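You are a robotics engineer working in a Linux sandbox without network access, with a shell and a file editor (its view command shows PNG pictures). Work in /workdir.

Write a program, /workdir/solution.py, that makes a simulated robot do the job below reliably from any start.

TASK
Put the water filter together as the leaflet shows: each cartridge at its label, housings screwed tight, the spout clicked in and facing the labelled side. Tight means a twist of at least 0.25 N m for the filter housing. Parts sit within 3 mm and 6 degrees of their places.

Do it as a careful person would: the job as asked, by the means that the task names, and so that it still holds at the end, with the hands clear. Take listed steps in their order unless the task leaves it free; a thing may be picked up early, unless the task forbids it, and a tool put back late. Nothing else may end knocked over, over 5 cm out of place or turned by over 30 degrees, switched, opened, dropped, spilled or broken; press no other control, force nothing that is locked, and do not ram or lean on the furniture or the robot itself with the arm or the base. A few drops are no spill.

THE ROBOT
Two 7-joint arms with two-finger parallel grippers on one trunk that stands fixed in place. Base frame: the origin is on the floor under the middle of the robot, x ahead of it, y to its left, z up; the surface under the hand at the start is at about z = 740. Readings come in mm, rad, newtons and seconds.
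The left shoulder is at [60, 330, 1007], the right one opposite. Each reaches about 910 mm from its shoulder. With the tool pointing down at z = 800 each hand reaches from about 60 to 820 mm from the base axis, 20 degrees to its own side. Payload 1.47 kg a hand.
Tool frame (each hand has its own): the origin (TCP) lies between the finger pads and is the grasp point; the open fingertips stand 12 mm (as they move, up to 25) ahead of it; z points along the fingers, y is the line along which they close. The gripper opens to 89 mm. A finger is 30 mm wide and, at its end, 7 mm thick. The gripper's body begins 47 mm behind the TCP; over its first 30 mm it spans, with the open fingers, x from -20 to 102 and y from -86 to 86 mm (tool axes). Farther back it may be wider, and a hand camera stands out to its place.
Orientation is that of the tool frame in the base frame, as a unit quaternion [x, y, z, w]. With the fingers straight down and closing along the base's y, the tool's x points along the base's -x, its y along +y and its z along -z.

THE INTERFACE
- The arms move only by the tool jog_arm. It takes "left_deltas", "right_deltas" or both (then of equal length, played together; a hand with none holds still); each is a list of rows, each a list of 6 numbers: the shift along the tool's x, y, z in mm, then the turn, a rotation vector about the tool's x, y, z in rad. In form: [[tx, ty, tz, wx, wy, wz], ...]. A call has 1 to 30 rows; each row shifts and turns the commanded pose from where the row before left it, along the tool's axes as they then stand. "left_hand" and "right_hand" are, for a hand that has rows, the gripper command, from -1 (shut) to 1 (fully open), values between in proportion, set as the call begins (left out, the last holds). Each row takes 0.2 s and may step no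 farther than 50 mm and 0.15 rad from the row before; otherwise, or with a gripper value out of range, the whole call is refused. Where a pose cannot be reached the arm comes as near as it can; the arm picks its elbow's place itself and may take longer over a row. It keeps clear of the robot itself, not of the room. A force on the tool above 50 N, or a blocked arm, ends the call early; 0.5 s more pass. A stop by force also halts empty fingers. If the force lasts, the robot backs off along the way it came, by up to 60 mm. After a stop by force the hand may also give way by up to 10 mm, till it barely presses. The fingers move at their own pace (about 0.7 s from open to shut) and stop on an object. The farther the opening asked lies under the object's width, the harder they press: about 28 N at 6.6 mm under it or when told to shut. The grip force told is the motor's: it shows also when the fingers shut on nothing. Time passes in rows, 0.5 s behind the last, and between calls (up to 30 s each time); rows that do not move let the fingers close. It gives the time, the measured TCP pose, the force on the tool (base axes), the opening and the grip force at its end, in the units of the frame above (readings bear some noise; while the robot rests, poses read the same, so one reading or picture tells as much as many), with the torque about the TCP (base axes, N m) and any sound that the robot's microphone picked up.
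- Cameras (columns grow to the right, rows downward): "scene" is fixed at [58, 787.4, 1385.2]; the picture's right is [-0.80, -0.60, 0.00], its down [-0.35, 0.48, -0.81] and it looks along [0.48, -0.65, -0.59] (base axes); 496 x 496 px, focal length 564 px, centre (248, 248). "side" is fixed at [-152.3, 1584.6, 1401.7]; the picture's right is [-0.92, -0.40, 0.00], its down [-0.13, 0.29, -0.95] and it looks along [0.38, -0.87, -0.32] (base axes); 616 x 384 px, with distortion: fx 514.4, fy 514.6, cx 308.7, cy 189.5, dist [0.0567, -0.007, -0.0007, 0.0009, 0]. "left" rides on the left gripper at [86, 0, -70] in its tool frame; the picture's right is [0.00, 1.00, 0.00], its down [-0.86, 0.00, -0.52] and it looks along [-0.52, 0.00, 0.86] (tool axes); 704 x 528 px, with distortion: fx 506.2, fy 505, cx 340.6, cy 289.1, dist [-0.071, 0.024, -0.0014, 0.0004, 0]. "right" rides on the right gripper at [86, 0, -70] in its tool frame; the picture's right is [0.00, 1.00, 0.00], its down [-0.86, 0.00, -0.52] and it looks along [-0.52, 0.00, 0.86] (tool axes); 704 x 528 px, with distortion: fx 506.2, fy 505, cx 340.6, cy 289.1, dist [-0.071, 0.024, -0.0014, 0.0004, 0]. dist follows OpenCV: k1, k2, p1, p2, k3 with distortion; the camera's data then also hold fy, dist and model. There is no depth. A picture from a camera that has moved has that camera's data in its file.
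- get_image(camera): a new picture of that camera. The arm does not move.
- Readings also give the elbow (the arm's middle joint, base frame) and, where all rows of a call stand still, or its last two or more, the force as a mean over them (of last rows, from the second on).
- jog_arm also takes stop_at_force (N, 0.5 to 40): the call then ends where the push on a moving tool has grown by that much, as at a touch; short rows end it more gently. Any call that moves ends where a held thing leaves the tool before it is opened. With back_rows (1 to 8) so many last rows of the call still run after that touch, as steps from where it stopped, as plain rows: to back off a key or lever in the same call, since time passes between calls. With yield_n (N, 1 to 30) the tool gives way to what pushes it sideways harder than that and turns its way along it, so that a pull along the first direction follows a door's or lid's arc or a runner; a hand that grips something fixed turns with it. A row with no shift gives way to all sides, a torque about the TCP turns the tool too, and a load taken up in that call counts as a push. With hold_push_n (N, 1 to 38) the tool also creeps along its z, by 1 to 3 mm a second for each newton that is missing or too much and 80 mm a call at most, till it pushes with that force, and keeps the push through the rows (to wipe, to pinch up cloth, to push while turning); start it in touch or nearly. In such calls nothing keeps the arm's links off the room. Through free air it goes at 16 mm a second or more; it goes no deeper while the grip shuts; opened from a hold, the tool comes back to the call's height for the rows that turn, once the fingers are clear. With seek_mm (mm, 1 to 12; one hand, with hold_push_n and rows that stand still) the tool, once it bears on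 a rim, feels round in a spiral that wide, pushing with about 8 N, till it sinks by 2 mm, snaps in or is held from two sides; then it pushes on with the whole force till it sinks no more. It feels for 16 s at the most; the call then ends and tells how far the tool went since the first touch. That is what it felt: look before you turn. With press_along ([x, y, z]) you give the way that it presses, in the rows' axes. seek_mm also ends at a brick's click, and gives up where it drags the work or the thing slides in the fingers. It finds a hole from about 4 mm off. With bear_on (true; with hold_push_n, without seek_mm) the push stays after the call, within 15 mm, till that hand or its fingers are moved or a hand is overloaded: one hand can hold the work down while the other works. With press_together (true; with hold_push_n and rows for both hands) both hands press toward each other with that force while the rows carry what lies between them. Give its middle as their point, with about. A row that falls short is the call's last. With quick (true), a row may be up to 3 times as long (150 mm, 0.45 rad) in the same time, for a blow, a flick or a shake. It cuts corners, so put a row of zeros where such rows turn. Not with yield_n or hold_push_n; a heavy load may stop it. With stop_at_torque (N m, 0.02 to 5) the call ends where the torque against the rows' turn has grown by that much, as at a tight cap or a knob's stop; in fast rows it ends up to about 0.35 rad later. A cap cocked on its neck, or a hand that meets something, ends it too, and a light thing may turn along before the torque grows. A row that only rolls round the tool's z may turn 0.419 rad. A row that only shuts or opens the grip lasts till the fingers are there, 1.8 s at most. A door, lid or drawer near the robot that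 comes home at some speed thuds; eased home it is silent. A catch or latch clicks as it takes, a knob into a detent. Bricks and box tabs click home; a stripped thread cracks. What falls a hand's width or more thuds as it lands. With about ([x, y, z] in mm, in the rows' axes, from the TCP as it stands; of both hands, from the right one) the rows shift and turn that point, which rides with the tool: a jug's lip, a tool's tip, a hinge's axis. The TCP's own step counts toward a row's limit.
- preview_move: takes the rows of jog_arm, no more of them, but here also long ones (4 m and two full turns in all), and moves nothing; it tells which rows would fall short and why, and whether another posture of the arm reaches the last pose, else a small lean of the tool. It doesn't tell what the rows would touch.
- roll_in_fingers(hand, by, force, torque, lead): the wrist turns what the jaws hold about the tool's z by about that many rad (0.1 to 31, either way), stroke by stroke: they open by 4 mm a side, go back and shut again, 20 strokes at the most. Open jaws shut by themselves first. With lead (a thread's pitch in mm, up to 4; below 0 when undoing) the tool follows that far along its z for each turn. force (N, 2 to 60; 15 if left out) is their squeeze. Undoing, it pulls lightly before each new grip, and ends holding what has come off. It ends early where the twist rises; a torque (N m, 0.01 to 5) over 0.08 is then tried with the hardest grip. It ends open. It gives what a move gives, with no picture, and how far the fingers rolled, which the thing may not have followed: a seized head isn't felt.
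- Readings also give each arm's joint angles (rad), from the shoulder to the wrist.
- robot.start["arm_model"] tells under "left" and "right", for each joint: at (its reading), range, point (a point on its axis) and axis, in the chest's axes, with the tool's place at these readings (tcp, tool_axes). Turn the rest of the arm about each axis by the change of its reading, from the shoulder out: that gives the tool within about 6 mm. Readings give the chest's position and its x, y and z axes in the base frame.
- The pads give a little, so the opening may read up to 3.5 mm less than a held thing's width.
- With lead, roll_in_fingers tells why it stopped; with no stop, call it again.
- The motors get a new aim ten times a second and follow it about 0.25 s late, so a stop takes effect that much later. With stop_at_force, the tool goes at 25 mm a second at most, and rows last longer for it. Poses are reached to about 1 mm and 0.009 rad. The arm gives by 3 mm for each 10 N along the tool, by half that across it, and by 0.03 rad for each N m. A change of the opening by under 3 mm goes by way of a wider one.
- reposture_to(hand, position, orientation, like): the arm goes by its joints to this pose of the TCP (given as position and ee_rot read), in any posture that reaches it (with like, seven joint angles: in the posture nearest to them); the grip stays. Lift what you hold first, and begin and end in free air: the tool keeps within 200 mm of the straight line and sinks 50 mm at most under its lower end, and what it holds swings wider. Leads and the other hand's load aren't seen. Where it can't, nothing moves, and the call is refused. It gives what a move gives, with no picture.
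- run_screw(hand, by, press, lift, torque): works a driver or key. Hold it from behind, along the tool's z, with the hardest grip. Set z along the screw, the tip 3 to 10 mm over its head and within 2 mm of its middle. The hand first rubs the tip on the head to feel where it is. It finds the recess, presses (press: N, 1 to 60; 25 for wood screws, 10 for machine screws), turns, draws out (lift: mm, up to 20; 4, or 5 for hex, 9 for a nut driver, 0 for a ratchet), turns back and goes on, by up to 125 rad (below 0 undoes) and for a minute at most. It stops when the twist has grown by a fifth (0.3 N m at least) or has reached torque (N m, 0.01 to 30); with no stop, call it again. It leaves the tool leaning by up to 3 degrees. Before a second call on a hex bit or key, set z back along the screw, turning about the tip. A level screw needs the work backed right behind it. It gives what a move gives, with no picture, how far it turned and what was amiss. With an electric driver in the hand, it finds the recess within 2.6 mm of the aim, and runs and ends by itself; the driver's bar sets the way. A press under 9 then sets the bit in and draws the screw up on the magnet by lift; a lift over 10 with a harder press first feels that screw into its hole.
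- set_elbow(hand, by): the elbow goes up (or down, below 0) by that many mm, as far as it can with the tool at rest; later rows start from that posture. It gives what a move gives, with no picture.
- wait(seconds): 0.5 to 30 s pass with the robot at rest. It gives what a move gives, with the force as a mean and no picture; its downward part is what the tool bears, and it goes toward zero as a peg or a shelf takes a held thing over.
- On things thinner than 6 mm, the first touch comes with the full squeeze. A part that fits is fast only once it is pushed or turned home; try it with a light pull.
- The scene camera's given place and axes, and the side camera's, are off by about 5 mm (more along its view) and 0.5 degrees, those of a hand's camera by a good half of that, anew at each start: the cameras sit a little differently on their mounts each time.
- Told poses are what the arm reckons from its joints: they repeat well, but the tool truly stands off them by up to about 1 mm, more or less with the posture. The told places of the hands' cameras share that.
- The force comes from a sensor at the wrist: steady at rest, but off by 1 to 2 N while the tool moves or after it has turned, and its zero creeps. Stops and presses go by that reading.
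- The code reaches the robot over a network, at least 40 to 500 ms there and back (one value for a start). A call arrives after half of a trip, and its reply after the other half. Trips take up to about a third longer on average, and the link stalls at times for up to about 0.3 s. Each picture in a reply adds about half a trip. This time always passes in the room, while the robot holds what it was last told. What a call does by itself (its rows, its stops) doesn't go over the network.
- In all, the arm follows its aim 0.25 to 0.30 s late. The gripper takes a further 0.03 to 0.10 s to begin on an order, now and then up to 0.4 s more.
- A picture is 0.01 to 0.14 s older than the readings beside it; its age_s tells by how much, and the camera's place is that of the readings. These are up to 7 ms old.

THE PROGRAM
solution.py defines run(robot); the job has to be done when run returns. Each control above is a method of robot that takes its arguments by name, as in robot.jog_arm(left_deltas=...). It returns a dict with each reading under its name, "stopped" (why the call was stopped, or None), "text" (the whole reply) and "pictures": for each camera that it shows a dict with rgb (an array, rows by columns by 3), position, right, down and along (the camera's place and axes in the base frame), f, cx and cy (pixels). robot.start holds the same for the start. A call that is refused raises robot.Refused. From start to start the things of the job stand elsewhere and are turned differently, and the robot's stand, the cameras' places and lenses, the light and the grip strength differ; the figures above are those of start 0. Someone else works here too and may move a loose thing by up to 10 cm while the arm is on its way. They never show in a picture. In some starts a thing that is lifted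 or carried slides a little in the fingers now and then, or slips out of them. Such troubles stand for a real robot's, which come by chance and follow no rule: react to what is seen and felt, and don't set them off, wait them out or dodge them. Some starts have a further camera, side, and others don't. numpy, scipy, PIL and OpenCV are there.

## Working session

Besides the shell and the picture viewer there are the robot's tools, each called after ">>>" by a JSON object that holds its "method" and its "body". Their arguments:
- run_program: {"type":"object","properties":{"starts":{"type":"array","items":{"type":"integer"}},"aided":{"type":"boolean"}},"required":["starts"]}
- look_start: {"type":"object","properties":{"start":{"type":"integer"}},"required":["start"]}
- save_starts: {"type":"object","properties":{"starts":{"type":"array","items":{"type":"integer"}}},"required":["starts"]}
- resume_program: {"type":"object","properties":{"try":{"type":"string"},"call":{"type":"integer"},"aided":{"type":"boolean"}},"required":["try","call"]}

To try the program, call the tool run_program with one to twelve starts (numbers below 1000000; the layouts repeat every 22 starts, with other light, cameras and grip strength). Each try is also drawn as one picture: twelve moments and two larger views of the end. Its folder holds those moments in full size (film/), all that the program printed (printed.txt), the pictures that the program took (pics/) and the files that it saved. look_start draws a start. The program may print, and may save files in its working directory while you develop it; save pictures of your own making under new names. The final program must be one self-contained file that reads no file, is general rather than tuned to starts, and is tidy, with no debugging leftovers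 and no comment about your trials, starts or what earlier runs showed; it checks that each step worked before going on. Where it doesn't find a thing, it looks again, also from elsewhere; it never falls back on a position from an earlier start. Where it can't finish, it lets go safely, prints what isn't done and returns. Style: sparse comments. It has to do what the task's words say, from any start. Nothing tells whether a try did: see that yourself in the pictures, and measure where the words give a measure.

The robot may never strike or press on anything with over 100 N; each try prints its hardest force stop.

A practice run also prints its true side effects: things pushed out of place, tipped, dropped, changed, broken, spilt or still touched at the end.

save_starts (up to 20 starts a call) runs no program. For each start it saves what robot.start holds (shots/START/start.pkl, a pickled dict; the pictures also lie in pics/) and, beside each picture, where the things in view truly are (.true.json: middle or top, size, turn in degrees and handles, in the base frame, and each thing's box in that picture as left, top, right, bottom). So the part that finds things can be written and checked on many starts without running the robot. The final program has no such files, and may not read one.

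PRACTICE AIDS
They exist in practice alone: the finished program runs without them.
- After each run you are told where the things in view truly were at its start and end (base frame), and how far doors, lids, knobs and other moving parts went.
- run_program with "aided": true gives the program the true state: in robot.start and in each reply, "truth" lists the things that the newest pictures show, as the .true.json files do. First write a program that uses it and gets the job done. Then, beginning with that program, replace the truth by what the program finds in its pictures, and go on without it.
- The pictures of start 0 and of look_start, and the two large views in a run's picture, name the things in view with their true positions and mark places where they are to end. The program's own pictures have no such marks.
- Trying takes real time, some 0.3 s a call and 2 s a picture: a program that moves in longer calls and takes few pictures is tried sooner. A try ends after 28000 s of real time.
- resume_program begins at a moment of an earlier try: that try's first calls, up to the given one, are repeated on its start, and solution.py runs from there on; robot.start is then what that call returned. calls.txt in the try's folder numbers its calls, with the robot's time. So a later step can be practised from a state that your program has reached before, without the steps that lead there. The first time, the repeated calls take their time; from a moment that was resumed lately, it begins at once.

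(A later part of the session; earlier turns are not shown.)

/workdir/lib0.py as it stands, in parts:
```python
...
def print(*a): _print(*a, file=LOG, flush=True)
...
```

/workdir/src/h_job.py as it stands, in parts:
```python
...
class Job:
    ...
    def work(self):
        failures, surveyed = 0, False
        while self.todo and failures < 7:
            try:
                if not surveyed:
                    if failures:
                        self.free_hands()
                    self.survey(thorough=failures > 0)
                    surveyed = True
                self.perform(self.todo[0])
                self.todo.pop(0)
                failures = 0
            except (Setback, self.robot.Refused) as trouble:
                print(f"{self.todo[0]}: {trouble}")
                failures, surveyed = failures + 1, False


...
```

```bash
cd /workdir; for d in 026_start64 027_start68 028_start71; do echo == $d; ./lg $d 0 9999 150 | grep -v "near\|in_place seal NO\|base base\|find \(bung\|hous\|min\|car\|sed\)" | head -50; done
```

```text
== 026_start64
0 free_hands 
1 l [592.7,90.2,1052.5] op 88.4 F [1.8,-0.9,0.3] M [14 27 -7.] 
3 r [375.2,-303.6,1120.9] op 88.7 F [-0.7,0.2,-0.1] M [-11 -16 -3.] 
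4 survey 
27 fit#0 survey base ok 46/47 mv [-1.1 0.3 -0.7] yaw -90.0 no truth
27 find spout 1/1 40s [475.6 -93.1 755.8]~95 err [0.8 0.7 -0.4] tilt 94 yaw -21.0;
27 cpu survey 61
27 perform spout
28 examine spout
38 fit#2 examine spou ok 54/56 mv [0.9 -1.2 -2.6] tilt 95.4 yaw -161.2 err [1.6 -0.1 -2.] tilt 94 yaw -21.0
38 fit#3 examine spou ok 54/54 mv [0 -0 -0.] tilt 95.4 yaw -161.2 err [1.6 -0.1 -2.] tilt 94 yaw -21.0
39 pick spout left cost 6.5 take [493.8 -88.1 775.7] 19/-10 give [581.6 -145.3 777.7] 90/-13
43 fit#4 part spou ok 56/60 mv [1 -1.2 -0.3] tilt 95.5 yaw -160.8 err [2.7 -1.9 -2.4] tilt 94 yaw -21.0
46 fit#5 part spou ok 55/53 mv [-0.2 -0.3 -0.3] tilt 95.6 yaw -161.3 err [2.5 -1.4 -2.8] tilt 94 yaw -21.0
49 l [495.1,-89.0,776.2] op 9.9 F [0.3,0.5,0.1] M [0 2 -2.] 
49 set_down 
52 fit#6 load spou 41/61 mv [0 -0.6 0.9] tilt 95.1 err [-0.2 0.4 -8.7] tilt 90 yaw 146.0
55 fit#7 load spou 36/61 mv [-0 -0.4 -3.6] tilt 92.2 err [0.7 0.4 -11.6] tilt 87 yaw -112.0
57 l [583.1,-142.6,778.2] op 9.9 F [0.0,-0.2,-0.8] M [4 0 -1.] STOP18 
57 release 
58 l [582.6,-141.8,779.5] op 24.1 F [0.0,0.1,0.0] M [-2 1 -1.] 
61 fit#8 relocate spou ok 52/55 mv [0.3 -1.3 -0.5] tilt 92.0 yaw -89.5 err [1.5 -1 -0.6] tilt 92 yaw 82.0
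63 pick spout right cost 3.2 take [582.4 -151.8 775.9] 91/2 give [568.7 -168 776.4] 180/2
66 fit#9 part spou ok 51/52 mv [3.1 1.1 0.2] tilt 91.9 yaw -90.1 err [3.6 0.5 -0.2] tilt 92 yaw 82.0
69 fit#10 part spou ok 52/47 mv [-1.3 0.3 -0.2] tilt 91.7 yaw -90.5 err [1.6 1.1 -0.1] tilt 92 yaw 82.0
72 r [582.5,-150.4,775.9] op 9.9 F [0.3,-0.5,0.0] M [4 5 2.] 
72 set_down 
75 fit#11 load spou 42/63 mv [-0.3 0.2 2.9] tilt 94.6 err [-1.1 -0.8 -2.7] tilt 93 yaw 173.0
78 fit#12 load spou 61/63 mv [0.2 -0.1 -0.8] tilt 92.3 err [0.1 -1.2 -2.7] tilt 90 yaw 167.0
80 r [568.4,-168.1,776.8] op 9.9 F [-0.6,-0.5,0.9] M [4 5 1.] stopped in row 16 (right hand): the force on the tool change 
80 release 
81 r [568.4,-168.1,776.8] op 23.5 F [-0.3,0.1,0.2] M [-2 -6 0.] 
84 fit#13 relocate spou ok 53/52 mv [-0.1 -2.7 -0.4] tilt 92.0 yaw 0.6 err [-0.7 -2.7 -0.5] tilt 92 yaw 173.0
85 pick spout right cost 7.5 take [578.9 -169.8 777.8] 181/32 give [569.9 -9.7 876.] 180/-60
88 fit#14 part spou ok 46/53 mv [-3.7 1.8 -1.6] tilt 91.8 yaw 0.6 err [-4.4 -1 -1.7] tilt 92 yaw 173.0
91 fit#15 part spou ok 63/63 mv [-0.8 -0.3 -0.1] tilt 91.8 yaw 0.6 err [-5.2 -1.3 -1.9] tilt 92 yaw 173.0
93 r [574.4,-167.7,777.7] op 27.5 F [0.6,-0.5,0.7] M [1 6 -1.] stopped in row 10 (right hand): the force on the tool change 
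94 r [574.5,-167.7,777.8] op 9.9 F [0.7,-0.2,0.5] M [1 1 -1.] 
94 insert spout
97 fit#16 load spou 59/63 mv [0 0.3 0.2] tilt 0.5 err [5.1 -0.9 -4.1] tilt 1 yaw -1.0
100 fit#18 load spou 78/78 mv [-2.6 0.3 -0.7] tilt 1.0 err [3.9 -0.8 -5.4] tilt 1 yaw -1.0
104 fit#20 load spou 66/66 mv [1.3 0 0.1] tilt 0.7 err [5 -0.9 -5.] tilt 1 yaw -1.0
104 release 
105 r [572.0,-9.7,881.5] op 24.1 F [0.2,0.5,0.2] M [-3 3 -6.] 
107 examine spout
108 reposture_to r [532.1,-9.3,1038.7] op 24.1 F [0.0,0.4,-0.1] M [-3 0 -5.] 
109 reposture_to r [532.2,-9.2,1038.6] op 24.1 F [0.2,-0.2,0.1] M [2 3 3.] 
110 reposture_to r [532.5,-9.0,1038.1] op 24.1 F [-0.3,0.5,0.1] M [-3 0 -6.] 
111 reposture_to r [532.5,-9.2,1037.9] op 24.1 F [0.1,0.4,0.1] M [-2 3 -6.] 
112 reposture_to r [532.5,-8.4,1037.3] op 24.1 F [0.2,0.0,0.2] M [1 5 -1.] 
== 027_start68
0 free_hands 
1 l [699.1,117.5,830.5] op 65.9 F [-0.1,0.0,-0.1] M [1 -2 0.] 
3 r [340.0,-387.3,1089.8] op 88.8 F [0.7,0.2,0.2] M [-6 10 3.] 
4 survey 
26 fit#0 survey base ok 64/63 mv [-0.4 2 -0.3] yaw -89.9 no truth
26 find seal 3/3 1s [717.1 16.8 757.2] err [-0.9 1.8 -0.8] tilt 0; [698.6 125.8 757.1]~7 err [-1.4 0.8 1.1] tilt 12 yaw -103.0; [717.7 -88.2 757.9] er
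26 find spout 1/1 5s [721.7 -333.8 850.9]~2 err [-0.3 -1.9 -2.] tilt 2 yaw -160.0;
26 cpu survey 49
26 perform seal at place 1
26 in_place seal at place 1
33 pick seal right cost 2.3 take [715.3 -88.3 774.4] 180/-8 give [590.5 124 807.1] 225/-7
37 fit#22 part seal ok 89/92 mv [0.7 2.9 0.5] tilt 0.7 err [0.4 -0.3 0.4] 
40 fit#23 part seal ok 91/94 mv [-0.1 -0.1 0.4] tilt 0.6 err [0.3 -0.4 0.8] 
43 r [716.2,-85.8,774.9] op 58.1 F [0.1,0.1,-0.1] M [-3 2 -2.] 
43 insert seal at place 1
46 fit#24 load seal 93/97 mv [-0.1 -0.4 1.6] tilt 2.8 err [0.6 0.1 0.6] tilt 3
49 fit#26 load seal 97/97 mv [0.1 0.1 0.3] tilt 0.5 err [1 -0.4 1.4] tilt 1
51 release 
52 r [592.5,123.2,806.7] op 72.1 F [-0.3,-0.3,0.4] M [3 -6 -2.] 
53 in_place seal at place 1
54 fit#29 in_place seal ok 100 mv [0.1 -0.5 -0.2] err [0.5 -0.8 0.2] 
54 free_hands 
55 l [339.8,450.2,1090.2] op 88.8 F [-1.6,-2.2,0.0] M [31 -22 -2.] 
57 r [592.3,123.2,839.4] op 84.0 F [-0.1,-0.2,0.1] M [2 -3 -1.] 
== 028_start71
0 free_hands 
1 l [627.2,85.5,863.6] op 66.0 F [0.2,-0.3,0.1] M [3 3 2.] 
3 r [340.3,-340.3,1089.8] op 88.8 F [0.9,-2.1,-1.5] M [35 15 -3.] 
4 survey 
26 fit#0 survey base ok 68/68 mv [1.1 1 1.1] yaw -90.0 no truth
26 find seal 2/2 10s [629.5 81 791.4]~33 err [1.5 1 -0.6] tilt 33 yaw -146.0; [719.5 -34.5 757.6] err [1.5 0.5 -0.4] tilt 0;
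26 find spout 1/1 6s [722.6 -282.2 851.6]~2 err [0.4 -0.4 -1.] tilt 2 yaw -160.0;
26 cpu survey 45
26 perform seal at place 2
26 in_place seal at place 2
33 examine seal
43 fit#22 examine seal ok 88/91 mv [-1.2 -0.3 0.2] tilt 33.2 yaw -0.7 err [0.3 0.6 -0.4] tilt 33 yaw -146.0
43 fit#23 examine seal ok 91/91 mv [-0.1 0.2 -0.1] tilt 33.1 yaw -0.4 err [0.2 0.8 -0.6] tilt 33 yaw -146.0
43 pick seal left cost 3.2 take [631.7 83.4 812.1] 160/8 give [593.5 100.7 809.8] 81/-23
46 fit#24 part seal ok 99/99 mv [0.1 -0 -0.2] tilt 33.1 yaw -0.4 err [0.3 0.8 -0.8] tilt 33 yaw -146.0
49 fit#25 part seal ok 99/99 mv [-0.4 0.1 -0.2] tilt 33.2 yaw -0.4 err [-0.1 0.9 -1.] tilt 33 yaw -146.0
52 l [631.4,83.0,813.2] op 57.2 F [0.3,-0.1,0.5] M [2 -4 0.] 
52 insert seal at place 2
55 fit#26 load seal 69/86 mv [-0.7 0 -0.9] tilt 0.7 err [1 1.4 -4.] tilt 5
58 fit#28 load seal 74/92 mv [-0.3 0 1.] tilt 2.1 err [0.9 0.7 -3.2] tilt 5
60 release 
61 l [595.8,100.6,810.0] op 72.4 F [-0.2,-0.1,0.0] M [2 -2 2.] 
62 in_place seal at place 2
63 fit#31 in_place seal ok 100 mv [-0.3 0.2 0.4] err [-0.3 1.6 -2.] 
63 free_hands 
64 l [595.3,100.6,842.3] op 84.4 F [0.0,-0.3,0.0] M [3 1 1.] 
66 r [340.0,-339.1,1089.9] op 88.8 F [0.4,-2.2,-1.2] M [35 9 -3.] 
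```

```bash
cd /workdir && ls runs/026_start64/film runs/026_start64/pics | head -30; ./lg 026_start64 112 9999 170 | grep -v "near\|base base\|reposture"
```

```text
runs/026_start64/film:
00_1111s.png
01_1194s.png
02_1261s.png
03_1261s.png
04_1327s.png
05_1397s.png
06_1474s.png
07_1552s.png
08_1635s.png
09_1635s.png
10_1721s.png
11_1745s.png

runs/026_start64/pics:
548_left.json
548_left.png
556_left.json
556_left.png
558_left.json
558_left.png
561_left.json
561_left.png
563_left.json
563_left.png
565_left.json
565_left.png
568_right.json
568_right.png
570_right.json
126 fit#22 examine spou ok 57/57 mv [2.4 0.1 0.7] tilt 2.5 yaw -93.4 err [0.5 -0.8 -2.2] tilt 2 yaw -4.0
126 fit#23 examine spou ok 57/58 mv [0.3 0.1 0.1] tilt 2.6 yaw -93.5 err [0.6 -0.8 -2.2] tilt 2 yaw -4.0
126 pick spout right cost 1.4 take [590.4 -63.5 962.7] 266/-12 give [549.1 -9.5 964.3] 180/-9
132 fit#24 part spou ok 59/65 mv [0.1 -2.4 -0.] tilt 2.5 yaw -93.2 err [1.2 -3.2 -2.2] tilt 2 yaw -4.0
135 fit#25 part spou ok 63/63 mv [0.1 -0.1 -0.1] tilt 2.6 yaw -93.9 err [1 -3.3 -2.4] tilt 2 yaw -4.0
138 r [590.9,-66.2,961.4] op 9.9 F [0.2,0.4,0.0] M [-5 -2 -1.] 
140 insert spout
143 fit#26 load spou 70/77 mv [1 2.3 -0.7] tilt 1.1 err [-0.5 -1.1 -3.8] tilt 1 yaw -90.0
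146 fit#28 load spou 69/69 mv [-0.4 -0.1 -0.] tilt 0.2 err [-0.4 -0.9 -3.] tilt 1 yaw -90.0
149 r [546.0,-9.9,962.6] op 10.5 F [-4.0,-2.5,-0.2] M [5 -1 0.] stopped in row 17 (right hand): the force on the tool change heard: snap 
150 r [545.9,-10.0,962.5] op 10.5 F [-5.3,-1.6,1.5] M [3 -10 -1.] STOP7 
151 r [546.5,-9.9,962.9] op 9.9 F [-5.2,-2.5,-2.1] M [6 0 3.] STOP8 
152 release 
153 r [546.9,-9.8,962.5] op 24.1 F [0.3,0.1,-0.2] M [-1 3 -1.] 
154 in_place spout
155 fit#31 in_place spou ok 53 mv [-0.4 -0 0.1] yaw -180.0 err [1.6 0.3 -0.2] yaw -90.0
155 cpu perform 44
155 free_hands 
156 l [339.3,449.4,1092.1] op 88.7 F [1.2,0.1,-0.1] M [-3 17 -6.] 
158 r [547.5,-9.8,1033.1] op 36.0 F [0.4,-0.1,0.2] M [1 6 -1.] 
```

View /workdir/runs/026_start64/film.png

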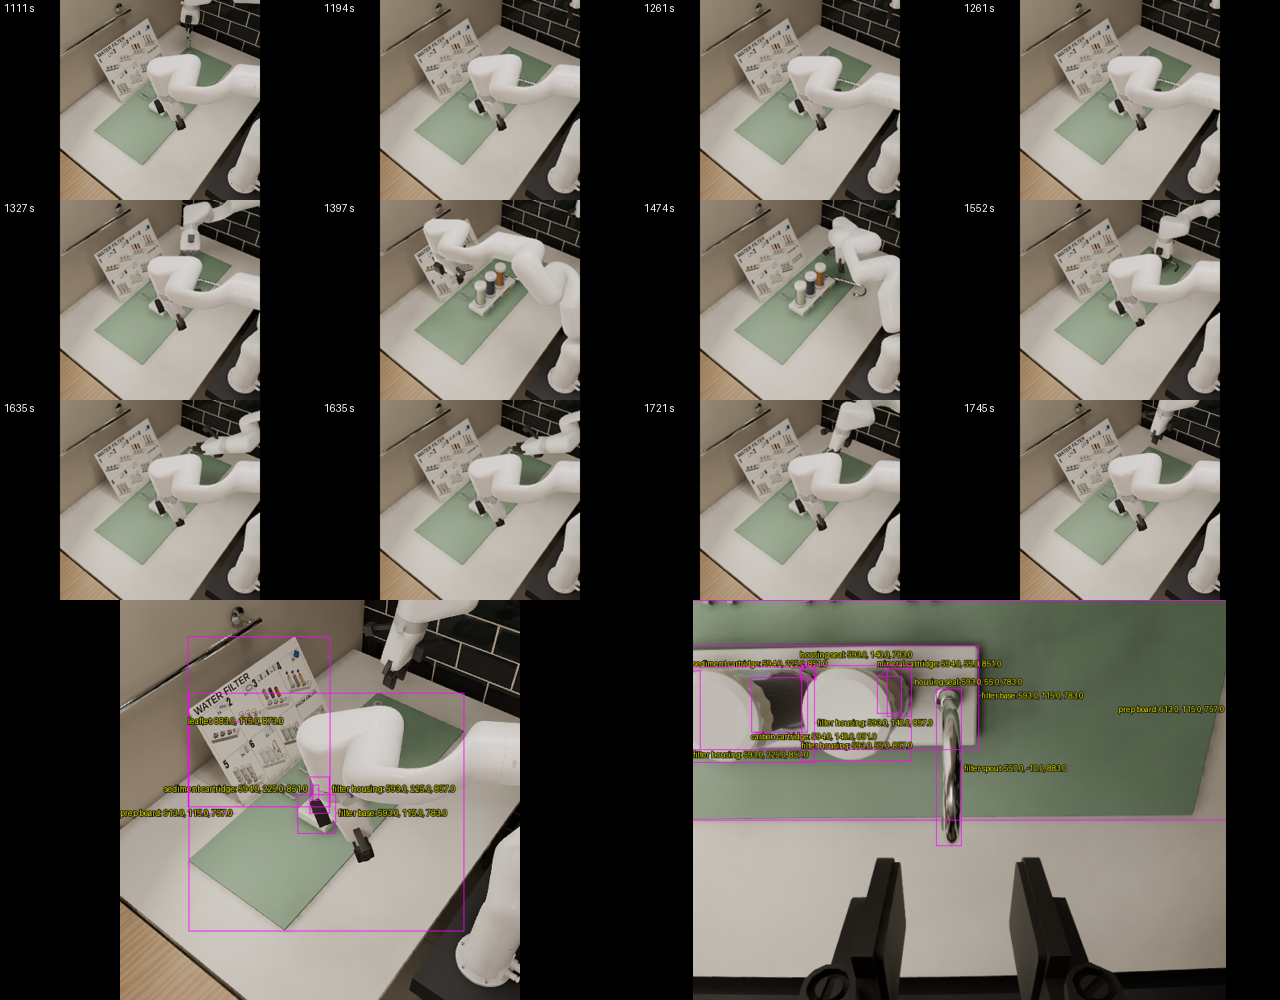

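```bash
cd /workdir && cp -r src tmp/src_1325 && ./mk && sed -i 's/failures < 7/failures < 4/' solution.py; df -h . | tail -1; du -sh runs
```

```text
/dev/vda        252G  4.3G   77G   6% /
2.7G	runs
```

>>> {"method": "run_program", "body": {"starts": [80,81,82,83,84,85,86,87], "aided": true}}

```text
start 80: the program ran to its end; ended at 1767 s after 689 calls; force stops 0; side effects: none; picture: runs/029_start80/film.png
truly, at the start (base frame, mm): housing seal middle [718.0, 165.0, 758.0], turned -90.0 degrees; sediment cartridge middle [536.0, 337.0, 800.0], turned -38.0 degrees; cartridge bung middle [475.0, 541.0, 755.0], turned 66.0 degrees; housing seal middle [718.0, 65.0, 758.0], turned -90.0 degrees; carbon cartridge middle [682.0, 363.0, 800.0], turned 144.0 degrees; cartridge bung middle [696.0, 233.0, 763.0], turned 102.0 degrees; housing seal middle [718.0, -35.0, 758.0], turned -90.0 degrees; mineral cartridge middle [399.0, 334.0, 792.0], turned -136.0 degrees; cartridge bung middle [410.0, 413.0, 754.0], turned -168.0 degrees; filter housing middle [372.0, -215.0, 769.0], turned 89.0 degrees; filter housing middle [514.0, -323.0, 820.0], turned -10.0 degrees; filter housing middle [668.0, -145.0, 820.0], turned -178.0 degrees; filter spout middle [710.0, -248.0, 852.0], turned -160.0 degrees; filter base middle [593.0, 65.0, 783.0], turned -90.0 degrees
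truly, at the end (base frame, mm): housing seal middle [593.0, 5.0, 783.0], turned -53.0 degrees; sediment cartridge middle [593.0, 175.0, 851.0], turned -23.0 degrees; cartridge bung middle [593.0, 5.0, 907.0], turned 37.0 degrees; housing seal middle [593.0, 175.0, 783.0], turned -6.0 degrees; carbon cartridge middle [593.0, 90.0, 851.0], turned 68.0 degrees; cartridge bung middle [594.0, 175.0, 907.0], turned 103.0 degrees; housing seal middle [593.0, 90.0, 783.0], turned -35.0 degrees; mineral cartridge middle [593.0, 5.0, 851.0], turned 119.0 degrees; cartridge bung middle [594.0, 89.0, 905.0], turned 21.0 degrees; filter housing middle [593.0, 175.0, 857.0], turned 117.0 degrees; filter housing middle [593.0, 90.0, 857.0], turned -50.0 degrees; filter housing middle [593.0, 5.0, 857.0], turned -127.0 degrees; filter spout middle [557.0, -59.0, 883.0], turned -90.0 degrees; filter base middle [593.0, 65.0, 783.0], turned -90.0 degrees; prep board middle [613.0, 65.0, 757.0], turned -90.0 degrees; leaflet middle [883.0, 65.0, 873.0], turned -90.0 degrees
bung at place 2: the left arm did not get where it was sent (stopped in row 14 (left hand): the held thing left the tool; the commanded pose is now the measured one)
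bung at place 2: the left arm did not get where it was sent (stopped in row 23 (left hand): the held thing left the tool; the commanded pose is now the measured one)
housing at place 1: the right arm did not get where it was sent (stopped in row 17 (right hand): the held thing left the tool; the commanded pose is now the measured one)
The filter is assembled.
t 1767 cpu 377 calls 689 wall 102

start 81: the program ran to its end; ended at 1139 s after 414 calls; force stops 0; side effects: none; picture: runs/029_start81/film.png
truly, at the start (base frame, mm): housing seal middle [718.0, 165.0, 758.0], turned -90.0 degrees; sediment cartridge middle [486.0, 293.0, 800.0], turned 96.0 degrees; cartridge bung middle [575.0, 402.0, 763.0], turned 114.0 degrees; housing seal middle [718.0, 65.0, 758.0], turned -90.0 degrees; carbon cartridge middle [680.0, 348.0, 800.0], turned -132.0 degrees; cartridge bung middle [676.0, 453.0, 763.0], turned -47.0 degrees; housing seal middle [718.0, -35.0, 758.0], turned -90.0 degrees; mineral cartridge middle [468.0, 215.0, 800.0], turned 57.0 degrees; cartridge bung middle [398.0, 321.0, 755.0], turned 11.0 degrees; filter housing middle [352.0, -234.0, 769.0], turned 96.0 degrees; filter housing middle [611.0, -330.0, 820.0], turned -33.0 degrees; filter housing middle [643.0, -165.0, 820.0], turned -90.0 degrees; filter spout middle [710.0, -248.0, 852.0], turned -160.0 degrees; filter base middle [593.0, 65.0, 783.0], turned -90.0 degrees; prep board middle [613.0, 65.0, 757.0], turned -90.0 degrees
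truly, at the end (base frame, mm): housing seal middle [595.0, 175.0, 783.0], turned -171.0 degrees; sediment cartridge middle [595.0, 175.0, 851.0], turned 4.0 degrees; cartridge bung middle [590.0, 89.0, 907.0], turned 66.0 degrees; housing seal middle [589.0, 90.0, 783.0], turned 171.0 degrees; carbon cartridge middle [590.0, 89.0, 851.0], turned 147.0 degrees; cartridge bung middle [595.0, 174.0, 907.0], turned -80.0 degrees; housing seal middle [585.0, 5.0, 783.0], turned -96.0 degrees; mineral cartridge middle [585.0, 5.0, 851.0], turned -55.0 degrees; cartridge bung middle [585.0, 5.0, 907.0], turned -36.0 degrees; filter housing middle [595.0, 175.0, 857.0], turned 162.0 degrees; filter housing middle [590.0, 90.0, 857.0], turned -75.0 degrees; filter housing middle [585.0, 5.0, 857.0], turned 28.0 degrees; filter spout middle [545.0, -58.0, 883.0], turned -93.0 degrees; filter base middle [588.0, 65.0, 783.0], turned -93.0 degrees; prep board middle [613.0, 65.0, 757.0], turned -90.0 degrees
The filter is assembled.
t 1139 cpu 246 calls 414 wall 107

start 82: the program ran to its end; ended at 929 s after 354 calls; force stops 0; side effects: none; picture: runs/029_start82/film.png
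truly, at the start (base frame, mm): housing seal middle [718.0, 165.0, 758.0], turned -90.0 degrees; sediment cartridge middle [391.0, 326.0, 792.0], turned -144.0 degrees; cartridge bung middle [554.0, 355.0, 763.0], turned 145.0 degrees; housing seal middle [718.0, 65.0, 758.0], turned -90.0 degrees; carbon cartridge middle [495.0, 493.0, 800.0], turned 6.0 degrees; cartridge bung middle [691.0, 252.0, 763.0], turned -5.0 degrees; housing seal middle [718.0, -35.0, 758.0], turned -90.0 degrees; mineral cartridge middle [508.0, 280.0, 800.0], turned -90.0 degrees; cartridge bung middle [352.0, 131.0, 755.0], turned 57.0 degrees; filter housing middle [461.0, -230.0, 820.0], turned 116.0 degrees; filter housing middle [546.0, -355.0, 820.0], turned -44.0 degrees; filter housing middle [621.0, -183.0, 820.0], turned -123.0 degrees; filter spout middle [710.0, -248.0, 852.0], turned -160.0 degrees; filter base middle [593.0, 65.0, 783.0], turned -90.0 degrees; prep board middle [613.0, 65.0, 757.0], turned -90.0 degrees
truly, at the end (base frame, mm): housing seal middle [593.0, 175.0, 783.0], turned -129.0 degrees; sediment cartridge middle [593.0, 175.0, 851.0], turned 172.0 degrees; cartridge bung middle [593.0, 90.0, 907.0], turned 115.0 degrees; housing seal middle [593.0, 90.0, 783.0], turned 156.0 degrees; carbon cartridge middle [593.0, 90.0, 851.0], turned -84.0 degrees; cartridge bung middle [593.0, 175.0, 907.0], turned -5.0 degrees; housing seal middle [593.0, 6.0, 783.0], turned -98.0 degrees; mineral cartridge middle [593.0, 5.0, 851.0], turned -165.0 degrees; cartridge bung middle [593.0, 5.0, 907.0], turned 27.0 degrees; filter housing middle [593.0, 90.0, 857.0], turned -147.0 degrees; filter housing middle [593.0, 5.0, 857.0], turned -51.0 degrees;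 filter housing middle [593.0, 175.0, 857.0], turned -132.0 degrees; filter spout middle [557.0, -59.0, 883.0], turned -90.0 degrees; filter base middle [593.0, 65.0, 783.0], turned -90.0 degrees; prep board middle [613.0, 65.0, 757.0], turned -90.0 degrees; leaflet middle [883.0, 65.0, 873.0], turned -90.0 degrees
The filter is assembled.
t 929 cpu 167 calls 354 wall 121

start 83: the program ran to its end; ended at 1044 s after 432 calls; force stops 0; side effects: none; picture: runs/029_start83/film.png
truly, at the start (base frame, mm): housing seal middle [718.0, 165.0, 758.0], turned -90.0 degrees; sediment cartridge middle [524.0, 402.0, 800.0], turned 54.0 degrees; cartridge bung middle [708.0, 251.0, 763.0], turned 22.0 degrees; housing seal middle [718.0, 65.0, 758.0], turned -90.0 degrees; carbon cartridge middle [385.0, 529.0, 760.0], turned 63.0 degrees; cartridge bung middle [389.0, 263.0, 755.0], turned -145.0 degrees; housing seal middle [718.0, -35.0, 758.0], turned -90.0 degrees; mineral cartridge middle [391.0, 349.0, 792.0], turned -180.0 degrees; cartridge bung middle [620.0, 369.0, 763.0], turned -144.0 degrees; filter housing middle [480.0, -112.0, 820.0], turned 136.0 degrees; filter housing middle [505.0, -250.0, 820.0], turned -117.0 degrees; filter housing middle [633.0, -156.0, 820.0], turned -95.0 degrees; filter spout middle [710.0, -248.0, 852.0], turned -160.0 degrees; filter base middle [593.0, 65.0, 783.0], turned -90.0 degrees
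truly, at the end (base frame, mm): housing seal middle [593.0, 176.0, 783.0], turned -87.0 degrees; sediment cartridge middle [593.0, 175.0, 851.0], turned 29.0 degrees; cartridge bung middle [593.0, 90.0, 907.0], turned 6.0 degrees; housing seal middle [593.0, 90.0, 783.0], turned 172.0 degrees; carbon cartridge middle [593.0, 90.0, 851.0], turned 75.0 degrees; cartridge bung middle [593.0, 5.0, 907.0], turned -146.0 degrees; mineral cartridge middle [593.0, 5.0, 851.0], turned 109.0 degrees; cartridge bung middle [593.0, 175.0, 907.0], turned -159.0 degrees; filter housing middle [593.0, 176.0, 857.0], turned -114.0 degrees; filter housing middle [651.0, -263.0, 777.0], turned 107.0 degrees; filter housing middle [593.0, 91.0, 857.0], turned 35.0 degrees; filter spout middle [709.0, -248.0, 851.0], turned -158.0 degrees
housing at place 2: the right arm did not get where it was sent (stopped in row 12 (right hand): the held thing left the tool; the commanded pose is now the measured one)
housing at place 3: no housing is in reach
housing at place 3: no housing is in reach
housing at place 3: no housing is in reach
housing at place 3: no housing is in reach
Not done: housing at place 3, spout
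t 1044 cpu 338 calls 432 wall 88

start 84: the program ran to its end; ended at 955 s after 351 calls; force stops 0; side effects: none; picture: runs/029_start84/film.png
truly, at the start (base frame, mm): housing seal middle [718.0, 215.0, 758.0], turned -90.0 degrees; sediment cartridge middle [316.0, 441.0, 792.0], turned -20.0 degrees; cartridge bung middle [478.0, 265.0, 763.0], turned -149.0 degrees; housing seal middle [718.0, 115.0, 758.0], turned -90.0 degrees; carbon cartridge middle [509.0, 539.0, 800.0], turned -126.0 degrees; cartridge bung middle [499.0, 407.0, 763.0], turned -148.0 degrees; housing seal middle [718.0, 15.0, 758.0], turned -90.0 degrees; mineral cartridge middle [323.0, 270.0, 792.0], turned -160.0 degrees; cartridge bung middle [588.0, 431.0, 763.0], turned 127.0 degrees; filter housing middle [469.0, -23.0, 820.0], turned 17.0 degrees; filter housing middle [567.0, -198.0, 820.0], turned -127.0 degrees; filter housing middle [634.0, -88.0, 820.0], turned 12.0 degrees; filter spout middle [710.0, -198.0, 852.0], turned -160.0 degrees; filter base middle [593.0, 115.0, 783.0], turned -90.0 degrees; prep board middle [613.0, 115.0, 757.0], turned -90.0 degrees
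truly, at the end (base frame, mm): housing seal middle [592.0, 225.0, 783.0], turned -15.0 degrees; sediment cartridge middle [593.0, 225.0, 851.0], turned -65.0 degrees; cartridge bung middle [593.0, 55.0, 907.0], turned 151.0 degrees; housing seal middle [593.0, 140.0, 783.0], turned -141.0 degrees; carbon cartridge middle [593.0, 140.0, 851.0], turned 130.0 degrees; cartridge bung middle [593.0, 140.0, 907.0], turned 175.0 degrees; housing seal middle [593.0, 55.0, 783.0], turned 130.0 degrees; mineral cartridge middle [593.0, 55.0, 851.0], turned -175.0 degrees; cartridge bung middle [593.0, 225.0, 907.0], turned 97.0 degrees; filter housing middle [593.0, 225.0, 857.0], turned 98.0 degrees; filter housing middle [593.0, 55.0, 857.0], turned -46.0 degrees; filter housing middle [593.0, 140.0, 857.0], turned 52.0 degrees; filter spout middle [556.0, -9.0, 883.0], turned -91.0 degrees; filter base middle [593.0, 115.0, 783.0], turned -90.0 degrees; prep board middle [613.0, 115.0, 757.0], turned -90.0 degrees; leaflet middle [883.0, 115.0, 873.0], turned -90.0 degrees
The filter is assembled.
t 955 cpu 159 calls 351 wall 113

start 85: the program ran to its end; ended at 1325 s after 490 calls; force stops 0; side effects: none; picture: runs/029_start85/film.png
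truly, at the start (base frame, mm): housing seal middle [718.0, 165.0, 758.0], turned -90.0 degrees; sediment cartridge middle [366.0, 325.0, 760.0], turned -99.0 degrees; cartridge bung middle [463.0, 380.0, 763.0], turned 98.0 degrees; housing seal middle [718.0, 65.0, 758.0], turned -90.0 degrees; carbon cartridge middle [465.0, 464.0, 800.0], turned -30.0 degrees; cartridge bung middle [576.0, 470.0, 763.0], turned 119.0 degrees; housing seal middle [718.0, -35.0, 758.0], turned -90.0 degrees; mineral cartridge middle [495.0, 178.0, 800.0], turned 30.0 degrees; cartridge bung middle [697.0, 440.0, 763.0], turned -34.0 degrees; filter housing middle [527.0, -198.0, 820.0], turned 56.0 degrees; filter housing middle [613.0, -294.0, 820.0], turned 104.0 degrees; filter housing middle [643.0, -165.0, 820.0], turned -90.0 degrees; filter spout middle [710.0, -248.0, 852.0], turned -160.0 degrees; filter base middle [593.0, 65.0, 783.0], turned -90.0 degrees; prep board middle [613.0, 65.0, 757.0], turned -90.0 degrees
truly, at the end (base frame, mm): housing seal middle [593.0, 175.0, 783.0], turned -84.0 degrees; sediment cartridge middle [593.0, 175.0, 851.0], turned -26.0 degrees; cartridge bung middle [593.0, 4.0, 907.0], turned 154.0 degrees; housing seal middle [593.0, 90.0, 783.0], turned 177.0 degrees; carbon cartridge middle [593.0, 90.0, 851.0], turned -121.0 degrees; cartridge bung middle [593.0, 90.0, 907.0], turned 74.0 degrees; housing seal middle [592.0, 5.0, 783.0], turned -50.0 degrees; mineral cartridge middle [593.0, 5.0, 851.0], turned 180.0 degrees; cartridge bung middle [593.0, 175.0, 907.0], turned -64.0 degrees; filter housing middle [593.0, 175.0, 857.0], turned -15.0 degrees; filter housing middle [593.0, 90.0, 857.0], turned 63.0 degrees; filter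 housing middle [592.0, 5.0, 857.0], turned 34.0 degrees; filter spout middle [556.0, -60.0, 883.0], turned -90.0 degrees; filter base middle [593.0, 65.0, 783.0], turned -90.0 degrees; prep board middle [613.0, 65.0, 757.0], turned -90.0 degrees; leaflet middle [883.0, 65.0, 873.0], turned -90.0 degrees
sediment cartridge at place 1: the left arm did not get where it was sent (stopped in row 19 (left hand): the held thing left the tool; the commanded pose is now the measured one)
bung at place 3: the left arm did not get where it was sent (stopped in row 12 (left hand): the held thing left the tool; the commanded pose is now the measured one)
The filter is assembled.
t 1325 cpu 348 calls 490 wall 73

start 86: the program ran to its end; ended at 719 s after 304 calls; force stops 0; side effects: wf carbon on the floor; picture: runs/029_start86/film.png
truly, at the start (base frame, mm): housing seal middle [718.0, 215.0, 758.0], turned -90.0 degrees; sediment cartridge middle [364.0, 414.0, 792.0], turned -129.0 degrees; cartridge bung middle [553.0, 527.0, 763.0], turned 155.0 degrees; housing seal middle [718.0, 115.0, 758.0], turned -90.0 degrees; carbon cartridge middle [443.0, 604.0, 792.0], turned 87.0 degrees; cartridge bung middle [571.0, 439.0, 763.0], turned -18.0 degrees; housing seal middle [718.0, 15.0, 758.0], turned -90.0 degrees; mineral cartridge middle [397.0, 322.0, 792.0], turned -73.0 degrees; cartridge bung middle [627.0, 649.0, 755.0], turned 13.0 degrees; filter housing middle [463.0, -82.0, 820.0], turned 156.0 degrees; filter housing middle [621.0, -213.0, 820.0], turned 38.0 degrees; filter housing middle [643.0, -115.0, 820.0], turned -90.0 degrees; filter spout middle [710.0, -198.0, 852.0], turned -160.0 degrees; filter base middle [593.0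, 115.0, 783.0], turned -90.0 degrees; prep board middle [613.0, 115.0, 757.0], turned -90.0 degrees
truly, at the end (base frame, mm): housing seal middle [593.0, 225.0, 783.0], turned 178.0 degrees; sediment cartridge middle [593.0, 225.0, 851.0], turned 141.0 degrees; cartridge bung middle [648.0, 606.0, 755.0], turned 176.0 degrees; housing seal middle [593.0, 141.0, 783.0], turned -24.0 degrees; carbon cartridge middle [-174.0, 654.0, 52.0], turned -132.0 degrees; cartridge bung middle [571.0, 439.0, 763.0], turned -18.0 degrees; housing seal middle [593.0, 55.0, 783.0], turned -24.0 degrees; mineral cartridge middle [397.0, 322.0, 792.0], turned -73.0 degrees; cartridge bung middle [627.0, 649.0, 755.0], turned 13.0 degrees; filter housing middle [463.0, -82.0, 820.0], turned 156.0 degrees; filter housing middle [621.0, -213.0, 820.0], turned 38.0 degrees; filter housing middle [643.0, -115.0, 820.0], turned -90.0 degrees; filter spout middle [709.0, -198.0, 852.0], turned -160.0 degrees; filter base middle [593.0, 115.0, 783.0], turned -90.0 degrees; prep board middle [613.0, 115.0, 757.0], turned -90.0 degrees; leaflet middle [883.0, 115.0, 873.0], turned -90.0 degrees
carbon cartridge at place 2: the left arm did not get where it was sent (stopped in row 14 (left hand): the held thing left the tool; the commanded pose is now the measured one)
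carbon cartridge at place 2: no carbon cartridge is in sight
carbon cartridge at place 2: no carbon cartridge is in sight
carbon cartridge at place 2: no carbon cartridge is in sight
Not done: carbon cartridge at place 2, mineral cartridge at place 3, bung at place 1, bung at place 2, bung at place 3, housing at place 1, housing at place 2, housing at place 3, spout
t 719 cpu 344 calls 304 wall 83

start 87: the program ran to its end; ended at 1104 s after 423 calls; force stops 0; side effects: none; picture: runs/029_start87/film.png
truly, at the start (base frame, mm): housing seal middle [718.0, 265.0, 758.0], turned -90.0 degrees; sediment cartridge middle [587.0, 497.0, 800.0], turned -32.0 degrees; cartridge bung middle [595.0, 592.0, 763.0], turned 115.0 degrees; housing seal middle [718.0, 165.0, 758.0], turned -90.0 degrees; carbon cartridge middle [526.0, 682.0, 792.0], turned 60.0 degrees; cartridge bung middle [360.0, 266.0, 755.0], turned 55.0 degrees; housing seal middle [718.0, 65.0, 758.0], turned -90.0 degrees; mineral cartridge middle [374.0, 412.0, 760.0], turned -92.0 degrees; cartridge bung middle [527.0, 526.0, 763.0], turned -180.0 degrees; filter housing middle [536.0, -93.0, 820.0], turned -91.0 degrees; filter housing middle [618.0, -177.0, 820.0], turned -109.0 degrees; filter housing middle [643.0, -65.0, 820.0], turned -90.0 degrees; filter spout middle [710.0, -148.0, 852.0], turned -160.0 degrees; filter base middle [593.0, 165.0, 783.0], turned -90.0 degrees
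truly, at the end (base frame, mm): housing seal middle [593.0, 275.0, 783.0], turned -26.0 degrees; sediment cartridge middle [593.0, 276.0, 851.0], turned -32.0 degrees; cartridge bung middle [593.0, 276.0, 907.0], turned 85.0 degrees; housing seal middle [592.0, 191.0, 783.0], turned -106.0 degrees; carbon cartridge middle [593.0, 191.0, 851.0], turned -46.0 degrees; cartridge bung middle [593.0, 106.0, 907.0], turned 40.0 degrees; housing seal middle [593.0, 105.0, 783.0], turned -37.0 degrees; mineral cartridge middle [593.0, 106.0, 851.0], turned 75.0 degrees; cartridge bung middle [593.0, 191.0, 907.0], turned 135.0 degrees; filter housing middle [593.0, 106.0, 857.0], turned -26.0 degrees; filter housing middle [593.0, 191.0, 857.0], turned -118.0 degrees; filter housing middle [593.0, 276.0, 857.0], turned -175.0 degrees; filter spout middle [556.0, 40.0, 883.0], turned -90.0 degrees; filter base middle [593.0, 166.0, 783.0], turned -90.0 degrees; prep board middle [613.0, 165.0, 757.0], turned -90.0 degrees; leaflet middle [883.0, 165.0, 873.0], turned -90.0 degrees
seal at place 2: the seal has slipped out of the fingers
The filter is assembled.
t 1104 cpu 202 calls 423 wall 87
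```

```bash
cd /workdir; grep -H "SETBACK\|REFUSED" runs/029*/log.txt | sed -E 's/runs\///; s/\/log.txt//; s/ +/ /g' | cut -c1-200
```

```text
029_start80:[186 390s] SETBACK the left arm did not get where it was sent (stopped in row 14 (left hand): the held thing left the tool; the commanded pose is now the measured one) ['insert:1625', 'tra
029_start80:[187 392s] SETBACK the bung has slipped out of the fingers ['set_down:1591', 'travel:1385', 'check_grip:1545']
029_start80:[294 617s] SETBACK the left arm did not get where it was sent (stopped in row 23 (left hand): the held thing left the tool; the commanded pose is now the measured one) ['set_down:1591', 't
029_start80:[295 619s] SETBACK the bung has slipped out of the fingers ['set_down:1591', 'travel:1385', 'check_grip:1545']
029_start80:[458 965s] SETBACK the right arm did not get where it was sent (stopped in row 17 (right hand): the held thing left the tool; the commanded pose is now the measured one) ['set_down:1591', 
029_start80:[459 967s] SETBACK the housing has slipped out of the fingers ['set_down:1591', 'travel:1385', 'check_grip:1545']
029_start83:[283 618s] SETBACK the right arm did not get where it was sent (stopped in row 12 (right hand): the held thing left the tool; the commanded pose is now the measured one) ['insert:1625', 't
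029_start83:[284 619s] SETBACK the housing has slipped out of the fingers ['set_down:1591', 'travel:1385', 'check_grip:1545']
029_start83:[350 864s] SETBACK no housing is in reach ['perform:1705', 'bring:1681']
029_start83:[376 903s] SETBACK no housing is in reach ['perform:1705', 'bring:1681']
029_start83:[402 969s] SETBACK no housing is in reach ['perform:1705', 'bring:1681']
029_start83:[428 1023s] SETBACK no housing is in reach ['perform:1705', 'bring:1681']
029_start85:[106 235s] SETBACK the left arm did not get where it was sent (stopped in row 19 (left hand): the held thing left the tool; the commanded pose is now the measured one) ['set_down:1591', 't
029_start85:[107 237s] SETBACK the sediment cartridge has slipped out of the fingers ['set_down:1591', 'travel:1385', 'check_grip:1545']
029_start85:[276 578s] SETBACK the left arm did not get where it was sent (stopped in row 12 (left hand): the held thing left the tool; the commanded pose is now the measured one) ['insert:1625', 'tra
029_start85:[277 580s] SETBACK the bung has slipped out of the fingers ['set_down:1591', 'travel:1385', 'check_grip:1545']
029_start86:[124 249s] SETBACK the left arm did not get where it was sent (stopped in row 14 (left hand): the held thing left the tool; the commanded pose is now the measured one) ['insert:1625', 'tra
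029_start86:[125 250s] SETBACK the carbon cartridge has slipped out of the fingers ['set_down:1591', 'travel:1385', 'check_grip:1545']
029_start86:[184 404s] SETBACK no carbon cartridge is in sight ['perform:1705', 'bring:1681']
029_start86:[240 551s] SETBACK no carbon cartridge is in sight ['perform:1705', 'bring:1681']
029_start86:[300 711s] SETBACK no carbon cartridge is in sight ['perform:1705', 'bring:1681']
029_start87:[60 134s] SETBACK the seal has slipped out of the fingers ['insert:1625', 'travel:1385', 'check_grip:1545']
```

```bash
cd /workdir && cat > slips.py <<'E'
import re,glob,sys
for f in sorted(sum([glob.glob(f'runs/{p}*/log.txt') for p in sys.argv[1:]],[])):
    L=[re.sub(' +',' ',l.strip()) for l in open(f)]
    for i,l in enumerate(L):
        if 'SETBACK' in l and ('slipped' in l or 'not properly' in l and 'travel' in l):
            p=[x for x in L[:i] if ' pick ' in x][-1]; kind=p.split(' pick ')[1].split()[0]
            at=[x for x in L[i-4:i] if 'held thing' in x and 'jog_arm' in x]
            fnd=[x for x in L[i:] if ' find '+kind in x][:1]
            print(f[5:-8],l.split(']')[0][1:],p.split(' pick ')[1].replace('cost ',''),'| at',at[0].split('jog_arm')[1].split('op')[0] if at else '',re.findall('row \d+',at[0]) if at else '','|',fnd[0].split(' find ')[1][:90] if fnd else '')
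E
python3 slips.py 014 019 020 022 029 2>/dev/null; ./lg 029_start80 186 420 150 | grep "pick\|end share\|examine\|op 1[0-9]\|op 3[0-9]\|in_place bung"
```

```text
014_start3 138 315s housing right 0.7 take [690.6 -30.5 868.8] 210/-8 give [343.1 3.3 864.5] 225/-8 | at  r [352.4, 1.7, 983.2]  ['row 15'] | housing 3/3 53s [263.6 -24.3 769.7]~ err [-0.5 1.4 -0.3] tilt 90 yaw -147.0; [499.3 -90. 8
019_start28 319 802s housing right 1.7 take [ 625.1 -291.6 868.2] 60/12 give [592.7 5.6 914.7] 90/12 | at  r [603.7, -85.5, 1073.6]  ['row 15'] | housing 1/1 6s [ 586. -143.5 817.8] err [ 0. 1.5 -0.2] tilt 0;
019_start41 108 239s sediment cartridge left 4.0 take [393.6 318.7 772. ] 171/32 give [345.3 196.5 823.3] 90/-58 | at  l [376.5, 274.8, 918.6]  ['row 11'] | sediment cartridge 1/1 34s [335.9 52.4 760.8]~ err [-1.1 4.4 -0.2] tilt 90 yaw -109.0;
019_start41 220 482s mineral cartridge right 0.8 take [494. 176.8 825.9] 315/0 give [591.8 4.8 876.9] 105/0 | at  r [494.6, 178.8, 890.4]  ['row 6'] | mineral cartridge 1/1 4s [494.1 178.6 800.1] err [-0.9 -0.4 0.1] tilt 0;
019_start41 281 616s bung left 0.5 take [694.3 440.3 789.4] 195/0 give [593.8 174.7 935.5] 165/0 | at  l [629.9, 268.9, 929.2]  ['row 8'] | bung 1/1 4s [719.5 416.5 762.5]~ err [-3.8 -0.3 -0.1] tilt 128 yaw -123.0;
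019_start41 458 982s housing left 0.2 take [346.5 -55. 861.2] 120/0 give [591.8 174.6 914.5] 150/0 | at   | housing 1/1 6s [415.5 9.3 809.7] err [-1.5 -0.7 -0.3] tilt 0;
020_start52 621 1342s housing right 1.0 take [ 511.9 -335.5 870. ] 120/-8 give [593.5 4.1 914.4] 225/-8 | at  r [513.2, -334.0, 919.7]  ['row 5'] | housing 1/1 5s [ 510.8 -335.7 818.6] err [-1.2 -1.7 0.6] tilt 0;
020_start59 158 321s seal right 1.4 take [714.7 -36.1 774.9] 195/-8 give [593.5 5.6 808.1] 255/-10 | at   | seal 1/1 3s [716.6 -32.6 757.8] err [-1.4 1.4 -0.2] tilt 0;
020_start59 352 702s housing right 3.5 take [ 324.2 -237.4 773.8] 186/10 give [314.9 -87.6 773.6] 150/9 | at   | housing 1/1 67s [ 352. -111.9 768.6]~ err [ 0.3 0.1 -1.4] tilt 90 yaw 62.0;
022_start64 396 1116s spout right 1.6 take [ 705.4 -187.7 933.6] 113/-8 give [548.2 -10.9 965.5] 180/-6 | at  r [580.7, -48.7, 1105.0]  ['row 9'] | spout 1/1 24s [550.8 705.4 842.9] err [-48.8 769.7 81.6] tilt 77 yaw -113.0;
022_start70 323 686s housing left 1.8 take [ 614.7 -102. 869.9] 105/-12 give [592.7 139.7 914.1] 240/-12 | at  l [599.9, 72.0, 1077.6]  ['row 20'] | housing 1/1 57s [ 490. -130.2 776.5]~ err [-1. 0.1 -0.5] tilt 90 yaw -98.0;
029_start80 187 392s bung left 1.3 take [473.4 540.8 782.9] 210/4 give [594.1 88.7 934.9] 150/4 | at  l [567.4, 191.0, 993.2]  ['row 14'] | bung 1/1 3s [512.5 282.3 763.3]~127 err [-2.1 -0.2 0.7] tilt 128 yaw 80.0;
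029_start80 295 619s bung left 1.2 take [381. 367.2 770.8] 87/32 give [381.4 445.8 771.5] 270/-36 | at   | bung 1/1 2s [284.3 374.2 754.1] err [-1.7 -1.8 0.1] tilt 180 yaw 21.0;
029_start80 459 967s housing right 1.7 take [398.3 -89.3 773.9] 300/-32 give [344.4 -59.3 842.3] 240/59 | at   | housing 1/1 10s [ 258.7 -116.8 769.8]~89 err [-1.1 -0.7 -0.2] tilt 90 yaw 158.0;
029_start83 284 619s housing right 2.2 take [ 504.6 -249.8 869. ] 255/-16 give [594.6 90.7 913.8] 225/-16 | at  r [556.2, -56.7, 1059.2]  ['row 12'] | housing 1/1 81s [ 593.9 -116.4 796.5]~73 err [-1.3 0.4 0.1] tilt 73 yaw -80.0;
029_start85 107 237s sediment cartridge left 5.2 take [396.5 320.5 770.5] 171/32 give [341.4 197.8 823. ] 90/-59 | at  l [348.5, 216.5, 934.7]  ['row 19'] | sediment cartridge 1/1 39s [286.5 165.2 760.4]~89 err [-0.5 0.2 -0.6] tilt 90 yaw -156.0;
029_start85 277 580s bung left 1.7 take [463.9 380.9 789.6] 180/4 give [594.4 5.5 934.9] 165/4 | at  l [535.7, 170.6, 970.2]  ['row 12'] | bung 1/1 1s [508.8 250.9 761. ] err [-0.2 0.9 -1. ] tilt 0;
029_start86 125 250s carbon cartridge left 0.3 take [443.4 602.9 818.2] 210/0 give [594.3 140.6 877.3] 105/0 | at   | carbon cartridge 0/1 4s
029_start87 60 134s seal left 2.1 take [716.9 164.8 774.9] 180/-4 give [591.7 190.6 807.1] 135/-3 | at   | seal 1/1 2s [714.6 167. 758.1] err [-0.4 -0. 0.1] tilt 0;
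188 l [565.7,191.7,1042.0] op 12.1 F [-0.3,-0.1,0.1] M [1 -4 1.] 
213 in_place bung at place 2
217 fit#78 in_place bung NO 27 mv [0 0.1 0.1] err [-1.1 -82.7 -0.8] 
220 fit#80 in_place bung NO 22 mv [-0.4 0.1 1.1] err [-0.3 -85.1 0.] 
221 examine bung
230 fit#81 examine bung ok 67/68 mv [2.1 0 -0.3] tilt 128.6 yaw -179.2 err [-0.3 -0.8 -1.5] tilt 127 yaw -168.0
230 end share 0.88
230 end share 0.91
230 end share 0.88
230 end share 0.6
230 end share 0.79
230 end share 0.51
230 fit#82 examine bung ok 68/67 mv [-0 -0.1 0.2] tilt 129.6 yaw -179.6 err [-0.2 -0.8 -1.5] tilt 127 yaw -168.0
231 pick bung left cost 0.3 take [418.1 412.3 771.6] 180/22 give [381.6 385.8 773.1] 270/25
240 l [418.4,412.1,773.0] op 33.5 F [0.3,-0.2,0.0] M [3 4 -2.] 
248 l [381.8,385.8,772.6] op 33.5 F [0.0,0.5,0.7] M [-2 -1 1.] STOP16 
252 examine bung
261 fit#88 examine bung ok 70/69 mv [2.2 0.3 -2.6] tilt 126.3 yaw 141.6 err [-0 0.2 -1.7] tilt 128 yaw 80.0
261 end share 0.86
261 end share 0.85
261 end share 0.86
261 end share 0.64
261 end share 0.76
261 end share 0.61
261 fit#89 examine bung ok 70/69 mv [0 -0 -0.1] tilt 125.9 yaw 141.5 err [-0.1 0.2 -1.8] tilt 128 yaw 80.0
262 pick bung left cost 3.3 take [514 283.1 780.8] 321/2 give [622.8 338 782.9] 180/3
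271 l [514.8,283.1,782.3] op 33.9 F [-0.3,0.1,0.0] M [-1 -5 1.] 
279 l [623.8,337.5,781.9] op 33.9 F [0.2,0.2,0.5] M [-3 1 0.] STOP17 
283 pick bung left cost 1.2 take [381 367.2 770.8] 87/32 give [381.4 445.8 771.5] 270/-36
292 l [380.8,365.0,770.3] op 33.5 F [0.1,0.1,-0.3] M [1 1 1.] 
296 l [381.1,438.9,857.0] op 12.1 F [-0.3,0.3,-0.7] M [2 -3 -2.] 
323 in_place bung at place 2
327 fit#109 in_place bung NO 18 mv [0.1 0.1 0.3] err [-1.2 -82.8 -0.9] 
330 fit#111 in_place bung NO 22 mv [-0.4 -0.1 1.1] err [-0.4 -85.3 -0.] 
330 pick bung left cost 4.5 take [289.8 375.6 782.8] 195/16 give [598.4 90.2 933.5] 195/16
339 l [291.1,377.1,785.3] op 16.0 F [0.8,0.0,2.5] M [-2 1 1.] 
347 l [600.2,90.7,936.7] op 16.0 F [-0.4,0.0,0.7] M [-2 -3 1.] STOP13 
349 in_place bung at place 2
350 fit#119 in_place bung ok 52 mv [0.1 -0.2 -0.3] err [-1.1 0.3 0.5] tilt 180 yaw 21.0
351 pick bung left cost 1.3 take [629.2 337.1 777.4] 177/26 give [614.4 430.3 777.3] 120/-45
360 l [629.7,337.6,779.2] op 33.9 F [0.0,0.4,0.2] M [-5 -2 3.] 
368 l [614.9,428.8,776.5] op 33.9 F [0.0,-0.3,0.6] M [2 1 2.] STOP17 
372 pick bung left cost 0.9 take [615.9 409 779.9] 281/-26 give [629.8 375.7 780.] 164/25
381 l [616.2,408.2,780.6] op 33.5 F [0.4,-0.1,0.1] M [2 4 1.] 
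389 l [629.6,375.4,780.4] op 33.5 F [0.0,-0.3,0.3] M [5 -4 -2.] STOP17 
392 pick bung left cost 0.6 take [620.8 378.5 790.7] 180/0 give [593.1 4.5 934.2] 150/0
401 l [620.2,378.3,791.9] op 14.0 F [-0.1,0.2,0.7] M [0 1 1.] 
410 l [593.2,3.0,936.1] op 14.0 F [-0.1,0.4,0.1] M [-2 1 1.] STOP14 
412 in_place bung at place 3
413 fit#137 in_place bung ok 79 mv [-0.2 0.1 0.5] err [-0.7 0.5 -1.4] 
415 examine housing
```

```bash
cd /workdir && ./lg 029_start81 0 999 150 | grep "base base" | awk '{print $1,$2,$(NF)}' | awk '$3!=l{print; l=$3}'; grep -h -A12 "pick bung" runs/02[029]*/log.txt | grep -o "op 1[2-7]\.[0-9]" | sort | uniq -c | tr '\n' ';'
```

```text
40 fit#5 -90.0
370 fit#125 -93.0
      1 op 12.0;      2 op 12.1;      1 op 13.5;      5 op 13.6;      3 op 13.7;     20 op 13.9;     63 op 14.0;     28 op 14.1;      2 op 16.0;
```

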